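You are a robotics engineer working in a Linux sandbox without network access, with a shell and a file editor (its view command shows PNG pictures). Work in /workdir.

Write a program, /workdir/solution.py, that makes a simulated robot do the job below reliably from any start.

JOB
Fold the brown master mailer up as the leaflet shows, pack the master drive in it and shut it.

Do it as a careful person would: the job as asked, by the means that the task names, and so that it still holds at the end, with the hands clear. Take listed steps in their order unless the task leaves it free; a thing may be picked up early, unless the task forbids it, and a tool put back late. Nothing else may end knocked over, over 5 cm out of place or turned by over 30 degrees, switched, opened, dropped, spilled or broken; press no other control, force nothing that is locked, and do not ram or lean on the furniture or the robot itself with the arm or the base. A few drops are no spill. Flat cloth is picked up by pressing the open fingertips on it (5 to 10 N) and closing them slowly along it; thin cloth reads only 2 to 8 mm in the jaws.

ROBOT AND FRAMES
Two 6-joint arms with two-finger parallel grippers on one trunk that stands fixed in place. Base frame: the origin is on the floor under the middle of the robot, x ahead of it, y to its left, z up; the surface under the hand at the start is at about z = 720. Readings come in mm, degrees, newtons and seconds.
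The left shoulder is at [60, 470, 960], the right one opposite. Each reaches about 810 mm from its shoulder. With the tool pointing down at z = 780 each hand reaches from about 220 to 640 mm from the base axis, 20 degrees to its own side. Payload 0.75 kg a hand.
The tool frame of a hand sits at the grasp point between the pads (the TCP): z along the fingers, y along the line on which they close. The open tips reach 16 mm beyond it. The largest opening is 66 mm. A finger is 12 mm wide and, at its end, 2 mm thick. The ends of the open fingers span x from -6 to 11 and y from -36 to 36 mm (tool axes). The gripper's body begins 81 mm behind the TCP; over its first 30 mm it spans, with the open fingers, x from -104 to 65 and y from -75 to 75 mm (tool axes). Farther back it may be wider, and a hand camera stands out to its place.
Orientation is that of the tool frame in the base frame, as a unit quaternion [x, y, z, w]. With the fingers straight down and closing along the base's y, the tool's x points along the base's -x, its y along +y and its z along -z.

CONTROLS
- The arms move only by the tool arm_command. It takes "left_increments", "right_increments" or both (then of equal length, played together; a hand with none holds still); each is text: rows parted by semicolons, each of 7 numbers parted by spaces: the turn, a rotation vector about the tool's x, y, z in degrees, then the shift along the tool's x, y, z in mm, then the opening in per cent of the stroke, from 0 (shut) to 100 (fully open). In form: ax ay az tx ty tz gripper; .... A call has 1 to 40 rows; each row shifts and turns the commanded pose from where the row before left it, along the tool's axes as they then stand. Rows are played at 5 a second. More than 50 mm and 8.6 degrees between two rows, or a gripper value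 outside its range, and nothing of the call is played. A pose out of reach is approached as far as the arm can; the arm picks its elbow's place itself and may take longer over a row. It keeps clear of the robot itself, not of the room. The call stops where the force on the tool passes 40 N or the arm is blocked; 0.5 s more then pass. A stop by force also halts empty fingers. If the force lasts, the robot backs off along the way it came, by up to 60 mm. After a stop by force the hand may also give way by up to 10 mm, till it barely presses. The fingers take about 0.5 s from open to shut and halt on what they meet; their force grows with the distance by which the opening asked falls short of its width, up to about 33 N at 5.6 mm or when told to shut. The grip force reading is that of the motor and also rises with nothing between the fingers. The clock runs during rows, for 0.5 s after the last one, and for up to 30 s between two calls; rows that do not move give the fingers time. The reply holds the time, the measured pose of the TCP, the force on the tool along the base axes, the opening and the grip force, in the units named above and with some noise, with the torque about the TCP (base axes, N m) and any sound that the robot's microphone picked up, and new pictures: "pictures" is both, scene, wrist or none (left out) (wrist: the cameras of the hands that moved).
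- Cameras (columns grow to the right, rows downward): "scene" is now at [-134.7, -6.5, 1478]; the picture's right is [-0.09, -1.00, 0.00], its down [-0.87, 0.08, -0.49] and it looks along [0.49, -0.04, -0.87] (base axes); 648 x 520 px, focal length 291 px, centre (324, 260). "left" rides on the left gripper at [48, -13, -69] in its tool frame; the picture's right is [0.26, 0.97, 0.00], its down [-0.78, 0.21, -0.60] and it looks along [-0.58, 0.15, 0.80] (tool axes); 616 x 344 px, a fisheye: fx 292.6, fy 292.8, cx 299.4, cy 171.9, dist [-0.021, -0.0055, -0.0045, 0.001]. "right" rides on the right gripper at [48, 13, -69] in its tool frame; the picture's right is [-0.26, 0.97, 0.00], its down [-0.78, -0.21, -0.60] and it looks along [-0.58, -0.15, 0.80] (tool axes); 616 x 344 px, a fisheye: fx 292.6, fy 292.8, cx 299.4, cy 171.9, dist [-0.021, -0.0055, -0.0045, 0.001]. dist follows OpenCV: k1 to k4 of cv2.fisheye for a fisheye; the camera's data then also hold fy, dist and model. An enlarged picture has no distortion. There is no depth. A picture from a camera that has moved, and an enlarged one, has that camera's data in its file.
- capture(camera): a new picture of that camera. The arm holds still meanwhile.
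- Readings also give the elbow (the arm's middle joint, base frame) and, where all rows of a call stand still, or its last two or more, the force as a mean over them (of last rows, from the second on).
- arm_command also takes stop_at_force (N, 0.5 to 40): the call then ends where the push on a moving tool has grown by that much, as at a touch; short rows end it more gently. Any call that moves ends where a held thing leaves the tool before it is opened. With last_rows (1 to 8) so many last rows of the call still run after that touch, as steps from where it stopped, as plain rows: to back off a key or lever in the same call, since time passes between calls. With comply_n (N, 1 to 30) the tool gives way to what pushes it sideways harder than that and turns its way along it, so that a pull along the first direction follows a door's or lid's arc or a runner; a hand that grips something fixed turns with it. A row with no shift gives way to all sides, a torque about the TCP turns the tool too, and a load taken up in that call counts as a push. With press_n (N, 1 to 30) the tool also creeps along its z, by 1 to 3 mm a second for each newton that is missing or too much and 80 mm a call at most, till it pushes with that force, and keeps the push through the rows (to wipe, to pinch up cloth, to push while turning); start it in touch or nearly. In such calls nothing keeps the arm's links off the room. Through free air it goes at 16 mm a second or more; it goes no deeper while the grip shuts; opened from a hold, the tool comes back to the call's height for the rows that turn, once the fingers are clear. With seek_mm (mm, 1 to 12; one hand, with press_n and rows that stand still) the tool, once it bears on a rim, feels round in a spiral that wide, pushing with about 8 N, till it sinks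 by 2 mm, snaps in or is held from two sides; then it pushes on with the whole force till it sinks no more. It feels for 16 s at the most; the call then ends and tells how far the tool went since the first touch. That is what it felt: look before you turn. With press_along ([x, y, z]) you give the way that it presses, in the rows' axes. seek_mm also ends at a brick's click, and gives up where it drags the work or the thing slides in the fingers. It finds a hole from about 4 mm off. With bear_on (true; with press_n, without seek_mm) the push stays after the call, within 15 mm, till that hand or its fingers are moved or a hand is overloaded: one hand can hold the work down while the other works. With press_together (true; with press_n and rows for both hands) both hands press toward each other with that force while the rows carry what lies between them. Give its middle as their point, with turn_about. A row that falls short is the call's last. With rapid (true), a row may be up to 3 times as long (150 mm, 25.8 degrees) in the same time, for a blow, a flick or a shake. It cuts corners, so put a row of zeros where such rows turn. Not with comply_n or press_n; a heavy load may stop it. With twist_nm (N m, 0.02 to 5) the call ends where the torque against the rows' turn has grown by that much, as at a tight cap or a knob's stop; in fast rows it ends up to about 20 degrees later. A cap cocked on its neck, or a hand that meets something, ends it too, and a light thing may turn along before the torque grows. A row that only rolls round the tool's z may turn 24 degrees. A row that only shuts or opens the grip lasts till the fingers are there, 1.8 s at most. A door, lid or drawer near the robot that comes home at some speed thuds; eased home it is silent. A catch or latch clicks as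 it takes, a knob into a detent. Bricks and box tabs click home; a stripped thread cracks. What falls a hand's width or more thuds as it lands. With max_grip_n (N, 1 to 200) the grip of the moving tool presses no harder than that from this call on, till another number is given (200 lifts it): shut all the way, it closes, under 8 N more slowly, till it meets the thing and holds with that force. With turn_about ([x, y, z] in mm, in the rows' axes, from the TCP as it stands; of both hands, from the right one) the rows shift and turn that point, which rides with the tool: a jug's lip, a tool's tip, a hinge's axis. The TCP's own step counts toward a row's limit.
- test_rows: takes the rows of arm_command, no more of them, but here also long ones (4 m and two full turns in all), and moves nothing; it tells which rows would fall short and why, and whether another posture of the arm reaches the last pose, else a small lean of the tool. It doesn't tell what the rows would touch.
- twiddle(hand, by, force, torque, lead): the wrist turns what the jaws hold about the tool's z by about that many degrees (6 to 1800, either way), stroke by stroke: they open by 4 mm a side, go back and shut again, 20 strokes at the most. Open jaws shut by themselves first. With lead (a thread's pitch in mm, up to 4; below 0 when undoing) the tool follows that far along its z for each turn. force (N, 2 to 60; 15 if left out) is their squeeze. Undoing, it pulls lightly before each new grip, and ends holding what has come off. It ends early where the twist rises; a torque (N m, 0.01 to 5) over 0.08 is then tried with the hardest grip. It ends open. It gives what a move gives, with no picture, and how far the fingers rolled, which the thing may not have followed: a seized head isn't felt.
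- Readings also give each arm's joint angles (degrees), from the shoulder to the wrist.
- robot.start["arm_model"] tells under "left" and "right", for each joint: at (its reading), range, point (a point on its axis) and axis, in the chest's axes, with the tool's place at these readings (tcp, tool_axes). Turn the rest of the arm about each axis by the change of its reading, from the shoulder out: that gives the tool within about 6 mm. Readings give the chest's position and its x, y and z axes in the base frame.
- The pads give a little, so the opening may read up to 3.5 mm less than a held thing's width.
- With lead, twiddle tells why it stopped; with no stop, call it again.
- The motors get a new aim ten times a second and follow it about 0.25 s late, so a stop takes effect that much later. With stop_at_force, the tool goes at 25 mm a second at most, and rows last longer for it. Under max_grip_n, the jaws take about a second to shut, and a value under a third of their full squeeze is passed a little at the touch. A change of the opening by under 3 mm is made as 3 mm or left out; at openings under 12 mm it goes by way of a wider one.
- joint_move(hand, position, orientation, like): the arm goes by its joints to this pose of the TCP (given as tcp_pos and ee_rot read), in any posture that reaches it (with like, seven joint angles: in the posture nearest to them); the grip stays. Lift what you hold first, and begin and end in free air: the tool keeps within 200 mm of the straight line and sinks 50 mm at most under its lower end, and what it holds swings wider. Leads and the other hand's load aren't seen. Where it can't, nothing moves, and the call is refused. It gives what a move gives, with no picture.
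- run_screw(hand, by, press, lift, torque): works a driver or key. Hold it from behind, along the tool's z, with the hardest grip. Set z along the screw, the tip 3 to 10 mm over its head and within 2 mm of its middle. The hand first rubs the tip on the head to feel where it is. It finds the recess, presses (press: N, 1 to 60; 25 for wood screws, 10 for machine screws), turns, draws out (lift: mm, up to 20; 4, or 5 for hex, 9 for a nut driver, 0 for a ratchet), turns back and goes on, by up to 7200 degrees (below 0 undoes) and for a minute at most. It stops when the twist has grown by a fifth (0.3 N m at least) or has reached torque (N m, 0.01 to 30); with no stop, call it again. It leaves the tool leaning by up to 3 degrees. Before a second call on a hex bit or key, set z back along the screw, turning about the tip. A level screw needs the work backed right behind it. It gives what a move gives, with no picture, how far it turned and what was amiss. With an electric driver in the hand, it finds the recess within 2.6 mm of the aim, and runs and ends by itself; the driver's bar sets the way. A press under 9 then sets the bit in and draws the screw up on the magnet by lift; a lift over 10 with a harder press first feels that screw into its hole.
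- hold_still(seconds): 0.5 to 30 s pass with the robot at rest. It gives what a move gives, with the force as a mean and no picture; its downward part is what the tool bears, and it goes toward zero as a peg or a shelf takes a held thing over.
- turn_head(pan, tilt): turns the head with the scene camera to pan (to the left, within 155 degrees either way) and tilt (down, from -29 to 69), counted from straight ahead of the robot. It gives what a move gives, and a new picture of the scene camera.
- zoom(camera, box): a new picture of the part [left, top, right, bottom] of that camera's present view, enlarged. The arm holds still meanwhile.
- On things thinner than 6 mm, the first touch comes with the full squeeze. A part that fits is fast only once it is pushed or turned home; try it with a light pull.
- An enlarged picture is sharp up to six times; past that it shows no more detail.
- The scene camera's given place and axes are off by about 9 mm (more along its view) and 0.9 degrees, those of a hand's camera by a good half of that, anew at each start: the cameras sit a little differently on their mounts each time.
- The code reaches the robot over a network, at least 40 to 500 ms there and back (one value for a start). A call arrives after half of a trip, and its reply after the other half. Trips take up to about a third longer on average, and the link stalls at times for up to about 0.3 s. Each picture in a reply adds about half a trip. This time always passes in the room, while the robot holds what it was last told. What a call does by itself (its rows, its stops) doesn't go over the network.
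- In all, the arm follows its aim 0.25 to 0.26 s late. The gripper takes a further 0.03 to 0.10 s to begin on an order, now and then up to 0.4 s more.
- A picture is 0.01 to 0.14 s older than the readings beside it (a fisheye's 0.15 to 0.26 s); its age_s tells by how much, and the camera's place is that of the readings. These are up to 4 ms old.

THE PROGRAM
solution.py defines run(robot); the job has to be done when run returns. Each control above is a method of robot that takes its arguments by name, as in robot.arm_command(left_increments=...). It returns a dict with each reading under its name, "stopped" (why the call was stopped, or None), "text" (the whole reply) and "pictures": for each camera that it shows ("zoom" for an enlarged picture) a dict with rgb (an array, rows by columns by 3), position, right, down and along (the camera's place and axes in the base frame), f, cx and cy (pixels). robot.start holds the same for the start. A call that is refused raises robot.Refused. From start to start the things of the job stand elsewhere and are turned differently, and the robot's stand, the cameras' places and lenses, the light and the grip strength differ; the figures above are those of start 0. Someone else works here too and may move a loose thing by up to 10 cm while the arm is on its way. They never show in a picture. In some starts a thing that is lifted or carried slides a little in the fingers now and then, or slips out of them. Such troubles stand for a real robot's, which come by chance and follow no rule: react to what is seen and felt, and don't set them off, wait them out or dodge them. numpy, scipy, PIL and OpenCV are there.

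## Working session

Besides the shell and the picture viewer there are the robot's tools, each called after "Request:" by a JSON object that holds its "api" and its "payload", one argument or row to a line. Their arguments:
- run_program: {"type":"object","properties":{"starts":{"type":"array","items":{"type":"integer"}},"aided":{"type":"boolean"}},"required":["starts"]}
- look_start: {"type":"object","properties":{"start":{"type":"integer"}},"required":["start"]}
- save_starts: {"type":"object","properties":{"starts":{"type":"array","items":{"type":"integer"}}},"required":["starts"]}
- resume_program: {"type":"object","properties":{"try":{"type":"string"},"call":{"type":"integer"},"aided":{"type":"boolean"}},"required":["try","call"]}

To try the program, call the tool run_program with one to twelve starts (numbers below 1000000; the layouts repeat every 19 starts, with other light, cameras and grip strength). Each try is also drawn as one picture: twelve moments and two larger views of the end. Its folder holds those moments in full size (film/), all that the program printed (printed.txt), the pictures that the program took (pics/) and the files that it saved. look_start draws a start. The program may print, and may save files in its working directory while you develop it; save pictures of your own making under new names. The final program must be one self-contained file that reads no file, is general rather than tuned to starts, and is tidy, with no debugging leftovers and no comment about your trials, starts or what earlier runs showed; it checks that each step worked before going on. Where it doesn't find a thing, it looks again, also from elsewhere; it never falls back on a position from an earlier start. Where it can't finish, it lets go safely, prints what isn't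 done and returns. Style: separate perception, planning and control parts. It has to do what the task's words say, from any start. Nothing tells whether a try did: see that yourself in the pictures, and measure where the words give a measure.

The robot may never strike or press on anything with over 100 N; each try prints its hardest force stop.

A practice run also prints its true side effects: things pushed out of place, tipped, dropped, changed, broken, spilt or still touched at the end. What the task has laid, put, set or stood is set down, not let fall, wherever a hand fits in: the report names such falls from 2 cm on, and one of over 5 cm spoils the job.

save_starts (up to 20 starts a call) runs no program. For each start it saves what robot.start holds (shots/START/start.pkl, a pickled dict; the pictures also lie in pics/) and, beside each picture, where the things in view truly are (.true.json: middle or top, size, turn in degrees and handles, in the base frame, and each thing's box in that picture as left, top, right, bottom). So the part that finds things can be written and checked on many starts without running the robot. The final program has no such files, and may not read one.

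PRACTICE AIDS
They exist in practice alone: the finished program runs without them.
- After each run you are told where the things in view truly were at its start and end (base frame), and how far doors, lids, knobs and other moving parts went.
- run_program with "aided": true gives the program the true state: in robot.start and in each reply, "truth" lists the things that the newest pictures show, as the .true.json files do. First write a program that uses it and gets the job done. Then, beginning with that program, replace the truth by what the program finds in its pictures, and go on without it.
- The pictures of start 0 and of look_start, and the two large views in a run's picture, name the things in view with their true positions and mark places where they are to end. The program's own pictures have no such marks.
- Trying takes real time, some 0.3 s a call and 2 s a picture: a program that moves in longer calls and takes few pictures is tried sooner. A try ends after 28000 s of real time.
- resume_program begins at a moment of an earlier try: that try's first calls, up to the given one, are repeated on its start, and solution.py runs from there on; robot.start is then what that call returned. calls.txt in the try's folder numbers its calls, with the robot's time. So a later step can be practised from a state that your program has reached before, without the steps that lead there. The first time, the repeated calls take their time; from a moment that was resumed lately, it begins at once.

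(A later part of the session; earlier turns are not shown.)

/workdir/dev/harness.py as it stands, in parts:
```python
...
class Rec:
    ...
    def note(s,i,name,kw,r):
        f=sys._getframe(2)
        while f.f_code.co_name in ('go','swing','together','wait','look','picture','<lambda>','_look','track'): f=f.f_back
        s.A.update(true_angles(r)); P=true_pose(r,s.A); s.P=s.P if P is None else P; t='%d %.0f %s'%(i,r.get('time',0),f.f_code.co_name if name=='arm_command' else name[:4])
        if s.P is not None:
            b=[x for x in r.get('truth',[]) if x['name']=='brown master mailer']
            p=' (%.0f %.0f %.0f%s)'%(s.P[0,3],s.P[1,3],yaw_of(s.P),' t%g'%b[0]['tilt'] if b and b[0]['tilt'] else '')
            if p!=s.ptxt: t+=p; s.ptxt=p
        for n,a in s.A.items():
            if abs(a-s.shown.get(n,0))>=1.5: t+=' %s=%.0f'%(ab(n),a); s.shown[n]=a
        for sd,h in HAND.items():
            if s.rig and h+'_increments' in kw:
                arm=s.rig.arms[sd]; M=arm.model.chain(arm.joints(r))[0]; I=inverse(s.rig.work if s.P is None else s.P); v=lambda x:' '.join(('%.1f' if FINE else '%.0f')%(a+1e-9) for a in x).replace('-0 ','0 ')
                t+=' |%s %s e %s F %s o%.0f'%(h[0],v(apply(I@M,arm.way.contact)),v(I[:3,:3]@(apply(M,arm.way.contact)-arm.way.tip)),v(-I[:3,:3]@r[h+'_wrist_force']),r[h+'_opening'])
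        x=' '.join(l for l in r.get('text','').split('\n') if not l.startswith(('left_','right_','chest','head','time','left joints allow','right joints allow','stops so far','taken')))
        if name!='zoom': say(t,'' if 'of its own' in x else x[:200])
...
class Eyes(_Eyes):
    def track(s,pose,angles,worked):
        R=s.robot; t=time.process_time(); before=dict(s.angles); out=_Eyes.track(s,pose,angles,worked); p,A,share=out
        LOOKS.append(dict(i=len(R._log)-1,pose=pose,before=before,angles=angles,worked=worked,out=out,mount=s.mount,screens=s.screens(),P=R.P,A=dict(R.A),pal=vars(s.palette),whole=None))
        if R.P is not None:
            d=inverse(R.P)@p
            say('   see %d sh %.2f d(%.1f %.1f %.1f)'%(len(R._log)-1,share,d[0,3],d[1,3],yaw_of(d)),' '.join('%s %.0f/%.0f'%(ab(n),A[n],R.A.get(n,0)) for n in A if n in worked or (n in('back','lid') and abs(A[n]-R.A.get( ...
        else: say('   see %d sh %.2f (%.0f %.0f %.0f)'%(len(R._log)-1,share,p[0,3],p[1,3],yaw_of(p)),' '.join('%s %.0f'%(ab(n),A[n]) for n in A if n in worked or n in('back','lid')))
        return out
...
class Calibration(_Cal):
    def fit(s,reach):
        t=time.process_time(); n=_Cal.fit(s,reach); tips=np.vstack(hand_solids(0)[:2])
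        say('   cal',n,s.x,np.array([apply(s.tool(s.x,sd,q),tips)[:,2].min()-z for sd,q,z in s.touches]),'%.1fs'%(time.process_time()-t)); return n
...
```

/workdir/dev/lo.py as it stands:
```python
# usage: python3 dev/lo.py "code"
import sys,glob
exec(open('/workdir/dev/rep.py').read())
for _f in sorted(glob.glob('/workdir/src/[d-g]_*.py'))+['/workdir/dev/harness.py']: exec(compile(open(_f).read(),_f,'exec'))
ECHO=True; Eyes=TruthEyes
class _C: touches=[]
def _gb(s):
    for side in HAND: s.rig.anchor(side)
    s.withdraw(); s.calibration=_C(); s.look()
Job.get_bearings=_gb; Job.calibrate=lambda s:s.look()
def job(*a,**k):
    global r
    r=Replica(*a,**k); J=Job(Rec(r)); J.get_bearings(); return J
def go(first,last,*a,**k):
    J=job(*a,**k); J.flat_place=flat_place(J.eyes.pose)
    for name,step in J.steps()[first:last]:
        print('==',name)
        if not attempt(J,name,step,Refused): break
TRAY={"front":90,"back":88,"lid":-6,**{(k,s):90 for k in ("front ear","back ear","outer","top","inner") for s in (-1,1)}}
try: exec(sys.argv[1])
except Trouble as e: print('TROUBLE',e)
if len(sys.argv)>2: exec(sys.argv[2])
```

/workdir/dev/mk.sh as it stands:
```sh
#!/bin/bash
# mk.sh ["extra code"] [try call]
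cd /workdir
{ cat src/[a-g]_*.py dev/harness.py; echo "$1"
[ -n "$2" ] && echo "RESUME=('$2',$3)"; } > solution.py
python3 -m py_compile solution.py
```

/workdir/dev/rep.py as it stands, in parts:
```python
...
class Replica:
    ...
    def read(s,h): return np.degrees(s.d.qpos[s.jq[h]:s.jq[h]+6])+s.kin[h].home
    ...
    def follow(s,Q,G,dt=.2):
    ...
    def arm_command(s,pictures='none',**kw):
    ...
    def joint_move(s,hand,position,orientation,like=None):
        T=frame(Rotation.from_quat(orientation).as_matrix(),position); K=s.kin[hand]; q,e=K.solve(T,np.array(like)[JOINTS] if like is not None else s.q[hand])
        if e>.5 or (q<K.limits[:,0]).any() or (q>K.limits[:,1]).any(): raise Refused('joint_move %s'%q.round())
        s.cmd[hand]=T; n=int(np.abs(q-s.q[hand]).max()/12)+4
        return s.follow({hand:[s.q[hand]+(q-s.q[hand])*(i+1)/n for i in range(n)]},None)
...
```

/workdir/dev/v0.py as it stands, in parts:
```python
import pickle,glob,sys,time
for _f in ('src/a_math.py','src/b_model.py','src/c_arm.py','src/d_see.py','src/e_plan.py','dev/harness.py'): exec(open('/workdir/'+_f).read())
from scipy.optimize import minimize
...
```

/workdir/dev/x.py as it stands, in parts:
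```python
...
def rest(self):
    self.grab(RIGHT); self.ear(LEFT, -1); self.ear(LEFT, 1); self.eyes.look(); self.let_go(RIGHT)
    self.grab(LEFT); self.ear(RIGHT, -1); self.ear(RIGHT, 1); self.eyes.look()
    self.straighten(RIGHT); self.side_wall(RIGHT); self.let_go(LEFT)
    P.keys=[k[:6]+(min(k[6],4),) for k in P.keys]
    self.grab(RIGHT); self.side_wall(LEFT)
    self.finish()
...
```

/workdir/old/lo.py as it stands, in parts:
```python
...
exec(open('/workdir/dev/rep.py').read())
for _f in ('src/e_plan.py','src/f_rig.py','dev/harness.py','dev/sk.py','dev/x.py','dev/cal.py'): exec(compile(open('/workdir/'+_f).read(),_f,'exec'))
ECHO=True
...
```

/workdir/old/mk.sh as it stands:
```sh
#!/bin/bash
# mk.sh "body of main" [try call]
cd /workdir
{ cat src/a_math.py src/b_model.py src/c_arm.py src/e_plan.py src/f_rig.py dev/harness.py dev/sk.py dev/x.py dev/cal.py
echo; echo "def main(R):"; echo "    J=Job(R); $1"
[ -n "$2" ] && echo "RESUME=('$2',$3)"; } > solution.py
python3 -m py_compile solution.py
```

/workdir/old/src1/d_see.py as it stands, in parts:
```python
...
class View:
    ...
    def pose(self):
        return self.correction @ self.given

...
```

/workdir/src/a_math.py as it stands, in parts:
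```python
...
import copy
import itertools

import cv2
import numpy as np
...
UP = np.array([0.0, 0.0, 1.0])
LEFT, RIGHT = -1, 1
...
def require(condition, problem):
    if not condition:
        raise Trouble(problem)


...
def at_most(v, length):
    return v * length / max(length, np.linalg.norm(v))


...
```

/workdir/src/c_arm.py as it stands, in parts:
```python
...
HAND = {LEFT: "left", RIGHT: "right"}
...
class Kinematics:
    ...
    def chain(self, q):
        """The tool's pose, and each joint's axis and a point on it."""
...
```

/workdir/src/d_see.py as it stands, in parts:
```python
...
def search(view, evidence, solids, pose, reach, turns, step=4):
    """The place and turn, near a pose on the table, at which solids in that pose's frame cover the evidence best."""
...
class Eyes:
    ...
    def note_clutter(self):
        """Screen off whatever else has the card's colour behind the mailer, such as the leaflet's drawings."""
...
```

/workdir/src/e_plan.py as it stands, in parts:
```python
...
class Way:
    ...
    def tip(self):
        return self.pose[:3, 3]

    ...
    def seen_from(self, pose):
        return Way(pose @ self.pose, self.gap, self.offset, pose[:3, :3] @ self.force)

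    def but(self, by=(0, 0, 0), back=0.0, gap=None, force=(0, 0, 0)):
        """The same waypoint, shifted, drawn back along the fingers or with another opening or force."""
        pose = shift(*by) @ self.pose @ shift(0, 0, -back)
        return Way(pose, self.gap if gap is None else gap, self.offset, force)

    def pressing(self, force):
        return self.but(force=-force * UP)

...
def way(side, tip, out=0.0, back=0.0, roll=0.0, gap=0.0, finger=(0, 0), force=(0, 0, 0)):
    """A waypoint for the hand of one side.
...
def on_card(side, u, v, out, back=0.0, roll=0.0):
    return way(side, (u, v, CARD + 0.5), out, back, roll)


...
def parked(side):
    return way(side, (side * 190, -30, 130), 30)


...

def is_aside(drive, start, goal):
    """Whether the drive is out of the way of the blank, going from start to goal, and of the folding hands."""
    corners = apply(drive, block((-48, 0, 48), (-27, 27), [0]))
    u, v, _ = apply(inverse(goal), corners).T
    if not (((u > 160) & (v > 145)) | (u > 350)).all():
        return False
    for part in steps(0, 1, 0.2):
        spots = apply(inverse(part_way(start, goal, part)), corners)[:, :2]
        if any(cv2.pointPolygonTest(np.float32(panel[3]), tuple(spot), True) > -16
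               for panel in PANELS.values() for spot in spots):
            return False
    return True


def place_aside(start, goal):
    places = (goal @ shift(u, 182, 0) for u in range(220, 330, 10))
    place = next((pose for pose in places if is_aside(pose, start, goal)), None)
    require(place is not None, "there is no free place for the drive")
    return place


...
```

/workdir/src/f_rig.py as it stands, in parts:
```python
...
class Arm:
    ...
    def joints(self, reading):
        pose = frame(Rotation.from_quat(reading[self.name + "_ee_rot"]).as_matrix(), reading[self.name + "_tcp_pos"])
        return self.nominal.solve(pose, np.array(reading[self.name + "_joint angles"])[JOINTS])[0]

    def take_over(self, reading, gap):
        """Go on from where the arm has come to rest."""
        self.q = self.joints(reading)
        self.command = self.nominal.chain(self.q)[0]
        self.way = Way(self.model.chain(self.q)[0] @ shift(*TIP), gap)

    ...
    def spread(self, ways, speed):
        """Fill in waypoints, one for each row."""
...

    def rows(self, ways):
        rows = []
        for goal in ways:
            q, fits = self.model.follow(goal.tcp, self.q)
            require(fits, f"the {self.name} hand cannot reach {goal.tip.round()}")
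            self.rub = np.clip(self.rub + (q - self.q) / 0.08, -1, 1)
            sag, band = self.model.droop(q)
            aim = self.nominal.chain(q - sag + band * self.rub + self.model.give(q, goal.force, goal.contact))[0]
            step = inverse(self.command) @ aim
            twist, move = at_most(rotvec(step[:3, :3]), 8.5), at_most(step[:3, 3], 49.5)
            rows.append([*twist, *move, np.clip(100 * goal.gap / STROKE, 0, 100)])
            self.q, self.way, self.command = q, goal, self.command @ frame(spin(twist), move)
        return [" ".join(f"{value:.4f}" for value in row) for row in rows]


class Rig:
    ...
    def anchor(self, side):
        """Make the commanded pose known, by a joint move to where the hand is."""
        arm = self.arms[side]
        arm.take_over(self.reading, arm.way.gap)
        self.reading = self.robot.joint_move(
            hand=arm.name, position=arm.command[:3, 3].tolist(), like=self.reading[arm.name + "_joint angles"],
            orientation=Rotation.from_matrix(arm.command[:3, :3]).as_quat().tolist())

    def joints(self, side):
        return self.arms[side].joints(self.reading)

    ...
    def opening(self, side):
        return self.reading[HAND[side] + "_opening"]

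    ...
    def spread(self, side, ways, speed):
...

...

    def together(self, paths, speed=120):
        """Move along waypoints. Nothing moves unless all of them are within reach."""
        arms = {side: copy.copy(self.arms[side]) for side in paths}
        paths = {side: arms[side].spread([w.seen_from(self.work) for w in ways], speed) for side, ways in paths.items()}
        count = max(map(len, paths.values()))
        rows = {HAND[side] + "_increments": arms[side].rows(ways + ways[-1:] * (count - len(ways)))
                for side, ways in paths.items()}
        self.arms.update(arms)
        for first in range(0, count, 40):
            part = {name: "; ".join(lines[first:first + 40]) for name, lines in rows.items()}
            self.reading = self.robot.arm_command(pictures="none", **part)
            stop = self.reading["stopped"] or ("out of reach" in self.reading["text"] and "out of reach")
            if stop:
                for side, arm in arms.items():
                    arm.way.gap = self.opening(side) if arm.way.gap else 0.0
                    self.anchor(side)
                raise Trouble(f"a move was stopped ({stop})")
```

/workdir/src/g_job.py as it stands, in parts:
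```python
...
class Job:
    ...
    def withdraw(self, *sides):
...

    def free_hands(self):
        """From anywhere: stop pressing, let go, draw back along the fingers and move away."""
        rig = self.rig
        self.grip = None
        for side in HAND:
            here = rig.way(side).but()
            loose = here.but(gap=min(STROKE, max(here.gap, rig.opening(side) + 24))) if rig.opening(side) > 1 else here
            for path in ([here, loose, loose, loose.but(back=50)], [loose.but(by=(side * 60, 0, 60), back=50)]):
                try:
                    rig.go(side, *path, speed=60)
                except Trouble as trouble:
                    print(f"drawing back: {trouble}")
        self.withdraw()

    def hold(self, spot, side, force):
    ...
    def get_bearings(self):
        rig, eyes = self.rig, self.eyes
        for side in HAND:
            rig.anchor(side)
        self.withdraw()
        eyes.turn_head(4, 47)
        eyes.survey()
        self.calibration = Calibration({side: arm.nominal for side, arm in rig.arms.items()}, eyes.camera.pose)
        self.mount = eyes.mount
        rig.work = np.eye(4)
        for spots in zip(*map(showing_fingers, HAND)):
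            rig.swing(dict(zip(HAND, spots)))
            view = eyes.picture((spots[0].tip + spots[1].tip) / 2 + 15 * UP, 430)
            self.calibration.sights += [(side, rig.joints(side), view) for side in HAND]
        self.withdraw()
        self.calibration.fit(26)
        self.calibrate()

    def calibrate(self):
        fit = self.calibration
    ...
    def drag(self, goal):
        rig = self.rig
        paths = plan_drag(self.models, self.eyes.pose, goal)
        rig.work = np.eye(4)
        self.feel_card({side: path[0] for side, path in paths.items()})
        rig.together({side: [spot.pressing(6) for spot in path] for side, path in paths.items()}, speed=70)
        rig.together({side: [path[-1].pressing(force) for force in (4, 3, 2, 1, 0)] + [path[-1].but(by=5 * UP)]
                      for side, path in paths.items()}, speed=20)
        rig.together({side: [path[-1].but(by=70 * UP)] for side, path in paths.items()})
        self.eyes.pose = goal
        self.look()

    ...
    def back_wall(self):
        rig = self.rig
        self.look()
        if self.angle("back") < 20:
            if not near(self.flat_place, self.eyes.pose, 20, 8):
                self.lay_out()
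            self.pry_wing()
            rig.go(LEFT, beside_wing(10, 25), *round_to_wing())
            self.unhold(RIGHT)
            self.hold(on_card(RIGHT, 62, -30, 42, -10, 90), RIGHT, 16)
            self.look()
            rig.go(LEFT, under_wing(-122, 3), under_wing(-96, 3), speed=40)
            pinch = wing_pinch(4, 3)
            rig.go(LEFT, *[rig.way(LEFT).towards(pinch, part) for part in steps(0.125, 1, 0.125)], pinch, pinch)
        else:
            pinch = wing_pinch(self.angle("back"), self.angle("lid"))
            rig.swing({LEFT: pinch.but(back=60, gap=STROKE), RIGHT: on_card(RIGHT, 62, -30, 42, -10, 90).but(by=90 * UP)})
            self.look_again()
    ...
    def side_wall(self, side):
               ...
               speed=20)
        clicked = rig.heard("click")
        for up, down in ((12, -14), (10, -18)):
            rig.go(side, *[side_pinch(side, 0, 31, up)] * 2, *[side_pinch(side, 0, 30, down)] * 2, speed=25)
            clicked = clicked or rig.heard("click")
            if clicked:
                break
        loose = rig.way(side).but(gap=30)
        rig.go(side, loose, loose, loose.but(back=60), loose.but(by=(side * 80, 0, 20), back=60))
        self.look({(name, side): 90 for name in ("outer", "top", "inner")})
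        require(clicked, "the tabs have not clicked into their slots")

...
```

```bash
cd /workdir; python3 - <<'EOF'
p='src/f_rig.py'; s=open(p).read()
a=s.index('    def together(self')
s=s[:a]+'''    def together(self, paths, speed=120):
        """Move along waypoints. Nothing moves unless all of them are within reach."""
        paths = {side: self.arms[side].spread([w.seen_from(self.work) for w in ways], speed)
                 for side, ways in paths.items()}
        count = max(map(len, paths.values()))
        paths = {side: ways + ways[-1:] * (count - len(ways)) for side, ways in paths.items()}
        for side, ways in paths.items():
            copy.copy(self.arms[side]).rows(ways)
        done = short_rows = 0
        while done < count:
            played, short = self.play({side: ways[done:done + 40] for side, ways in paths.items()})
            done, short_rows = done + played, short_rows + short
            require(short_rows < 5, "an arm cannot follow its path")

    def play(self, paths):
        """One call. Gives the number of rows played, and whether the last of them fell short."""
        for side in paths:
            if self.arms[side].command is None:
                self.anchor(side)
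        rows = {HAND[side] + "_increments": "; ".join(self.arms[side].rows(ways)) for side, ways in paths.items()}
        self.reading = self.robot.arm_command(pictures="none", **rows)
        short, stop = re.search(r"out of reach.*?row (\\d+)", self.reading["text"]), self.reading["stopped"]
        for side in paths if short or stop else ():
            arm = self.arms[side]
            arm.take_over(self.reading, self.opening(side) if arm.way.gap else 0.0)
        require(not stop, f"a move was stopped ({stop})")
        return (int(short.group(1)), True) if short else (max(map(len, paths.values())), False)
'''
s=s.replace('''        """Go on from where the arm has come to rest."""
        self.q = self.joints(reading)
        self.command = self.nominal.chain(self.q)[0]
''','''        """Go on from where the arm has come to rest; its commanded pose is not known."""
        self.q, self.command = self.joints(reading), None
''')
s=s.replace('''        arm.take_over(self.reading, arm.way.gap)
        self.reading = self.robot.joint_move(
            hand=arm.name, position=arm.command[:3, 3].tolist(), like=self.reading[arm.name + "_joint angles"],
            orientation=Rotation.from_matrix(arm.command[:3, :3]).as_quat().tolist())
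''','''        pose = arm.nominal.chain(self.joints(side))[0]
        self.reading = self.robot.joint_move(
            hand=arm.name, position=pose[:3, 3].tolist(), like=self.reading[arm.name + "_joint angles"],
            orientation=Rotation.from_matrix(pose[:3, :3]).as_quat().tolist())
        arm.command = pose
''')
s=s.replace('''    def rows(self, ways):
        rows = []
        for goal in ways:
            q, fits = self.model.follow(goal.tcp, self.q)
            require(fits, f"the {self.name} hand cannot reach {goal.tip.round()}")
''','''    def postures(self, ways):
        q = self.q
        for goal in ways:
            q, fits = self.model.follow(goal.tcp, q)
            require(fits, f"the {self.name} hand cannot reach {goal.tip.round()}")
            yield goal, q

    def rows(self, postures):
        rows = []
        for goal, q in postures:
''')
s=s.replace('''        paths = {side: ways + ways[-1:] * (count - len(ways)) for side, ways in paths.items()}
        for side, ways in paths.items():
            copy.copy(self.arms[side]).rows(ways)
''','''        paths = {side: list(self.arms[side].postures(ways + ways[-1:] * (count - len(ways))))
                 for side, ways in paths.items()}
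''')
open(p,'w').write(s)

p='src/a_math.py'; s=open(p).read()
s=s.replace("import itertools\n","import itertools\nimport re\n")
open(p,'w').write(s)

p='src/e_plan.py'; s=open(p).read()
s=s.replace('''def is_aside(drive, start, goal):''','''def is_aside(drive, start, goal, margin=0):''')
s=s.replace("((u > 160) & (v > 145)) | (u > 350)","((u > 156 + margin) & (v > 138 + margin)) | (u > 350)")
s=s.replace("True) > -16\n","True) > -9 - margin\n")
s=s.replace("if is_aside(pose, start, goal)), None)","if is_aside(pose, start, goal, 12)), None)")
open(p,'w').write(s)

p='src/g_job.py'; s=open(p).read()
s=s.replace('''        for side in HAND:
            rig.anchor(side)
        self.withdraw()
        eyes.turn_head''','''        self.withdraw()
        eyes.turn_head''')
s=s.replace('''        self.calibration.fit(26)
        self.calibrate()
''','''        self.calibration.fit(26)
        self.calibrate()
        eyes.note_clutter()
''')
s=s.replace('''        rig.together({side: [spot.pressing(6) for spot in path] for side, path in paths.items()}, speed=70)
        rig.together({side: [path[-1].pressing(force) for force in (4, 3, 2, 1, 0)] + [path[-1].but(by=5 * UP)]
''','''        paths = {side: [spot.but(by=(rig.tip(side)[2] - spot.tip[2]) * UP) for spot in path]
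                 for side, path in paths.items()}
        rig.together({side: dragging(path, 9) for side, path in paths.items()}, speed=60)
        rig.together({side: [path[-1].pressing(force) for force in (6, 4, 2, 1, 0)] + [path[-1].but(by=5 * UP)]
''')
s=s.replace("on_card(RIGHT, 62, -30, 42, -10, 90)","on_card(RIGHT, 62, -23, 42, -8, 90)")
s=s.replace('''        rig.go(side, loose, loose, loose.but(back=60), loose.but(by=(side * 80, 0, 20), back=60))
''','''        rig.go(side, loose, loose, loose.but(back=60), loose.but(by=(side * 80, 0, 20), back=60), parked(side))
''')
open(p,'w').write(s)

p='src/e_plan.py'; s=open(p).read()
s=s.replace('''def is_aside(drive''','''def dragging(path, force):
    """A fingertip's path, pressing down and pushing against the table's friction."""
    ahead = at_most((path[-1].tip - path[0].tip) / 20, 1)
    return [spot.but(force=force * (0.3 * ahead - UP)) for spot in path[1:]]


def is_aside(drive''',1)
open(p,'w').write(s)

p='dev/lo.py'; s=open(p).read()
s=s.replace("    for side in HAND: s.rig.anchor(side)\n","")
open(p,'w').write(s)
p='dev/harness.py'; s=open(p).read()
s=s.replace("('go','swing','together',","('go','swing','together','play',")
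s=s.replace("pal=vars(s.palette),whole=None)","pal=vars(s.palette),clutter=list(s.clutter))")
open(p,'w').write(s)
EOF
python3 /tmp/pl.py; time python3 dev/lo.py "go(1,3,17,err=0)" | cut -c1-200
```

```text
0 carry [ 492. -198.] lean 0 q5 -144 -58 | pack lean 12 q5 -72 -38 | [-125.    0.] 22 [125.   0.] 22 0.3s
1 carry [ 492. -152.] lean 24 q5 -123 -84 | pack lean 12 q5 -66 -38 | [-125.    0.] 22 [125.   0.] 22 0.3s
2 carry [ 492. -102.] lean 0 q5 19 -49 | pack lean 12 q5 -59 -38 | [-125.    0.] 22 [125.   0.] 22 0.4s
3 carry [ 492. -102.] lean 0 q5 -27 -49 | pack lean 12 q5 -59 -38 | [-110.   80.] 22 [125.   0.] 22 0.4s
4 carry [ 492. -205.] lean 0 q5 28 -58 | pack lean 12 q5 -73 -38 | [-125.    0.] 22 [125.   0.] 22 0.4s
5 carry [ 492. -240.] lean 0 q5 21 -62 | pack lean 12 q5 -77 -38 | [-125.    0.] 22 [125.   0.] 22 0.5s
6 carry [ 492. -102.] lean 0 q5 -64 -49 | pack lean 12 q5 -59 -38 | [-125.    0.] 22 [125.   0.] 22 0.4s
7 carry [ 492. -190.] lean 0 q5 -27 -57 | pack lean 12 q5 -71 -38 | [-125.   -0.] 22 [125.  -0.] 22 0.3s
8 carry [ 492. -112.] lean 0 q5 -135 -50 | pack lean 12 q5 -61 -38 | [-125.    0.] 22 [125.   0.] 22 0.5s
9 carry [ 492. -166.] lean 0 q5 -129 -55 | pack lean 12 q5 -67 -38 | [-125.    0.] 22 [110.  80.] 22 0.2s
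10 carry [ 492. -102.] lean 0 q5 -98 -49 | pack lean 12 q5 -59 -38 | [-125.    0.] 22 [125.   0.] 22 0.5s
11 carry [ 492. -102.] lean 0 q5 3 -49 | pack lean 12 q5 -59 -38 | [-125.    0.] 22 [125.   0.] 22 0.3s
12  | pack lean 12 q5 -101 -38 | [-125.    0.] 22 [125.  -0.] 22 0.3s
13  | pack lean 12 q5 -54 -38 | [-125.    0.] 22 [125.   0.] 22 0.4s
14 carry [ 492. -200.] lean 0 q5 -58 -58 | pack lean 12 q5 -72 -38 | [-125.    0.] 22 [125.   0.] 22 0.3s
15 carry [ 492. -102.] lean 24 q5 1 -76 | pack lean 12 q5 -59 -38 | [-110.   80.] 22 [172.   0.] 36 1.4s
16 carry [ 492. -102.] lean 0 q5 80 -49 | pack lean 12 q5 -59 -38 | [-125.   -0.] 22 [125.   0.] 22 0.6s
17 carry [ 492. -102.] lean 0 q5 11 -49 | pack lean 12 q5 -59 -38 | [-125.    0.] 22 [110.  80.] 22 0.3s
18 carry [ 492. -102.] lean 0 q5 -72 -49 | pack lean 12 q5 -59 -38 | [-125.    0.] 22 [125.   0.] 22 0.5s
1 2 join (249 205 -124) 
2 3 join 
3 7 withdraw |l -129 -14 240 e 0 0 0 F 0 0 0 o66 |r 351 311 240 e 0 0 0 F 0 0 0 o66 
4 7 capt 
== laying the blank out
5 7 capt 
6 7 capt 
7 7 capt 
8 9 carry_drive |r 157 268 116 e 0 -1 -0 F 0 0 0 o66 
9 10 carry_drive |r 158 268 51 e 0 -1 -0 F 0 0 0 o66 
10 10 capt 
11 12 carry_drive |r 158 268 7 e 1 -1 1 F -4 1 -8 o54 R.f+/drive:17 R.f-/drive:33
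12 15 carry_drive |r 120 374 18 e 1 1 -2 F 0 0 1 o54 
13 17 carry_drive |r 119 374 7 e 1 1 1 F -5 2 -9 o54 
14 19 carry_drive |r 119 375 68 e 0 1 0 F 0 0 0 o50 
15 25 withdraw |r 351 311 240 e 0 0 0 F 0 0 0 o66 
16 25 capt 
17 29 feel_card |l -125 0 73 e 0 0 -0 F 0 0 0 o-1 |r 110 79 73 e 0 -1 -0 F 0 0 0 o-1 
18 29 capt 
19 31 feel_card |l -125 0 18 e 0 0 -0 F 0 0 0 o-1 |r 111 79 18 e 1 -1 -0 F 0 0 0 o-1 
20 33 feel_card |l -125 -1 3 e 0 -1 -0 F 0 3 -13 o-1 |r 111 79 3 e 1 -1 -0 F -5 -2 -13 o-1 R.f-/r back ear:7 L.f+/l outer:7
21 37 drag (299 130 -95) |l -110 3 4 e 3 2 0 F -2 -3 -5 o-1 |r 104 83 3 e -10 -19 0 F 4 6 -9 o-1 R.f-/r back ear:21 L.f+/l outer:28
22 40 drag (300 130 -95) |l -112 1 9 e 2 0 0 F 0 0 0 o-1 |r 113 101 10 e -1 1 1 F 0 0 0 o-1 
23 41 drag |l -112 0 73 e 1 -1 -0 F 0 0 0 o-1 |r 114 100 73 e 0 0 -0 F 0 0 0 o-1 
24 41 capt 
25 42 feel_card |l -125 0 74 e 0 0 0 F 0 0 0 o-1 |r 125 -1 73 e 0 -1 -0 F 0 0 0 o-1 
26 42 capt 
27 44 feel_card |l -125 0 18 e 0 0 -0 F 0 0 0 o-1 |r 125 -1 18 e 0 -1 -1 F 0 0 0 o-1 
28 46 feel_card |l -125 0 3 e 0 0 -0 F 2 3 -14 o-1 |r 125 -1 3 e 0 -1 -0 F -5 1 -14 o-1 L.f+/l outer:7 R.f-/r outer:7
29 48 drag (307 122 -92) |l -125 0 3 e -4 2 0 F 7 2 -15 o-1 |r 125 -1 3 e -4 -9 -0 F 2 5 -11 o-1 L.f+/l outer:15 R.f-/r outer:12
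30 51 drag (309 121 -92) |l -122 -3 8 e 0 0 -0 F 0 0 0 o-1 |r 127 6 9 e -1 1 1 F 0 0 0 o-1 
31 52 drag |l -122 -3 73 e 0 0 -0 F 0 0 0 o-1 |r 128 5 73 e 0 0 -0 F 0 0 0 o-1 
32 52 capt 
33 55 feel_card |l -76 172 73 e -1 0 -0 F 0 0 0 o-1 |r 76 173 73 e 1 1 -0 F 0 0 0 o-1 
34 55 capt 
35 56 feel_card |l -76 172 18 e -1 0 -0 F 0 0 0 o-1 |r 76 173 18 e 1 1 -0 F 0 0 0 o-1 
36 58 feel_card |l -76 172 4 e -1 0 0 F 2 4 -13 o-1 |r 76 173 4 e 1 1 0 F -4 3 -11 o-1 L.f+/lid:7 R.f-/r wing:6
37 60 lay_out |l -76 172 64 e -1 1 0 F 0 0 0 o-1 |r 76 174 64 e 1 2 0 F 0 0 0 o-1 
38 60 capt 
== raising the back wall
39 60 capt 
40 64 pry_wing |l -128 176 101 e 0 0 1 F 0 0 0 o66 |r 58 170 104 e 0 0 0 F 0 0 0 o-1 
41 64 capt 
42 66 hold |r 58 170 21 e 0 0 -0 F 0 0 0 o-1 
43 68 hold (310 121 -92) |r 58 170 7 e -1 1 4 F -5 4 -25 o-1 R.f+/lid:25
44 68 capt 
45 70 pry_wing |l -126 176 15 e 0 0 -0 F 0 0 0 o66 
46 72 pry_wing |l -126 175 0 e 0 -1 1 F 3 5 -15 o66 L.f+/table:15
47 78 pry_wing lw=9 |l -125 176 2 e 0 0 -0 F 0 0 0 o66 |r 57 170 7 e -2 1 4 F -4 3 -25 o-1 L.f+/l wing:15
48 83 pry_wing lw=61 |l -97 176 29 e 0 0 1 F 5 1 -2 o66 |r 57 170 7 e -2 1 4 F -6 2 -24 o-1 
49 85 pry_wing lw=30 |l -134 176 30 e -1 0 -0 F 0 0 0 o66 
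50 85 capt 
51 92 back_wall (310 122 -92) |l -130 142 12 e 0 0 -0 F 0 0 0 o66 
52 95 unhold (310 121 -92) |r 59 168 23 e -1 -1 -0 F 0 0 0 o-1 
53 97 hold |r 62 -24 21 e 0 -1 -0 F 0 0 0 o-1 
54 100 hold (311 123 -92) |r 62 -24 8 e -2 -1 4 F -8 3 -25 o-1 R.f+/base:21 R.f-/base:4
55 100 capt 
56 102 back_wall |l -96 142 3 e 0 0 -0 F 0 0 0 o66 
57 104 back_wall (312 123 -93) B=3 lid=2 lw=37 |l -90 141 17 e -1 3 1 F -1 -1 -1 o3 L.f-/l wing:16 L.f+/l wing:15
58 111 back_wall (311 124 -92) B=45 lid=5 lw=31 |l -91 108 68 e -5 1 -2 F 2 0 1 o3 
59 114 unhold (308 121 -92) |r 62 -21 23 e 0 -1 -0 F 0 0 0 o-1 
60 114 capt 
61 116 slide (382 116 -90 t1) B=40 lid=8 |l -91 111 70 e 0 -1 -1 F 0 0 0 o3 |r 61 -18 23 e 0 0 -0 F 0 0 0 o-1 
62 116 capt 
63 120 hold (382 117 -90 t1) |r 76 -97 21 e 0 0 -0 F 0 0 0 o-1 
64 123 hold |r 76 -97 5 e 0 0 1 F -5 2 -29 o-1 R.f-/front:29
65 130 crease_back (382 117 -90) B=154 lid=10 lbe=-2 lw=-38 rbe=-2 |l -90 -19 43 e -5 2 3 F 8 5 -13 o3 L.f-/l wing:15
66 138 hold 
67 145 crease_back (384 115 -91) B=88 lid=-10 lw=1 |l -92 64 86 e -2 1 0 F 1 0 0 o3 L.f+/l wing:14
68 148 unhold (383 113 -90) |r 73 -98 23 e 0 0 -0 F 0 0 0 o-1 
69 148 capt 
70 149 hold (383 112 -90) lid=-8 |r 70 -72 21 e 0 0 -0 F 0 0 0 o-1 
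71 152 hold (383 113 -90) B=86 |r 69 -72 5 e 0 1 1 F -3 1 -23 o-1 R.f-/front:23
72 157 crease_front (335 114 -89 t56) F=56 B=81 lw=-0 ro=2 rt=-3 |l -91 -6 159 e -3 2 -2 F 3 -2 3 o3 R.f-/front:34 R.d405/r back ear:3 R.d405/r inner:2
73 159 hold 
74 162 crease_front (373 113 -90 t20) F=20 lid=-6 |l -91 45 127 e -4 2 -0 F 2 0 0 o3 L.f+/l wing:12
75 164 crease_front (374 114 -90 t19) B=83 lw=-5 |l -135 40 143 e 0 0 -0 F 0 0 0 o40 
76 167 crease_front (383 113 -90) |r 70 -71 17 e 1 2 -0 F 0 0 0 o-1 
77 169 crease_front |r 135 -61 70 e 0 1 -0 F 0 0 0 o-1 
78 169 capt 
real	0m39.121s
user	0m38.462s
sys	0m0.101s
```

```bash
cd /workdir; sed -i 's/force \* (0.3 \* ahead - UP)/force * (0.45 * ahead - UP)/' src/e_plan.py; dev/mk.sh
```

```text
(no output)
```

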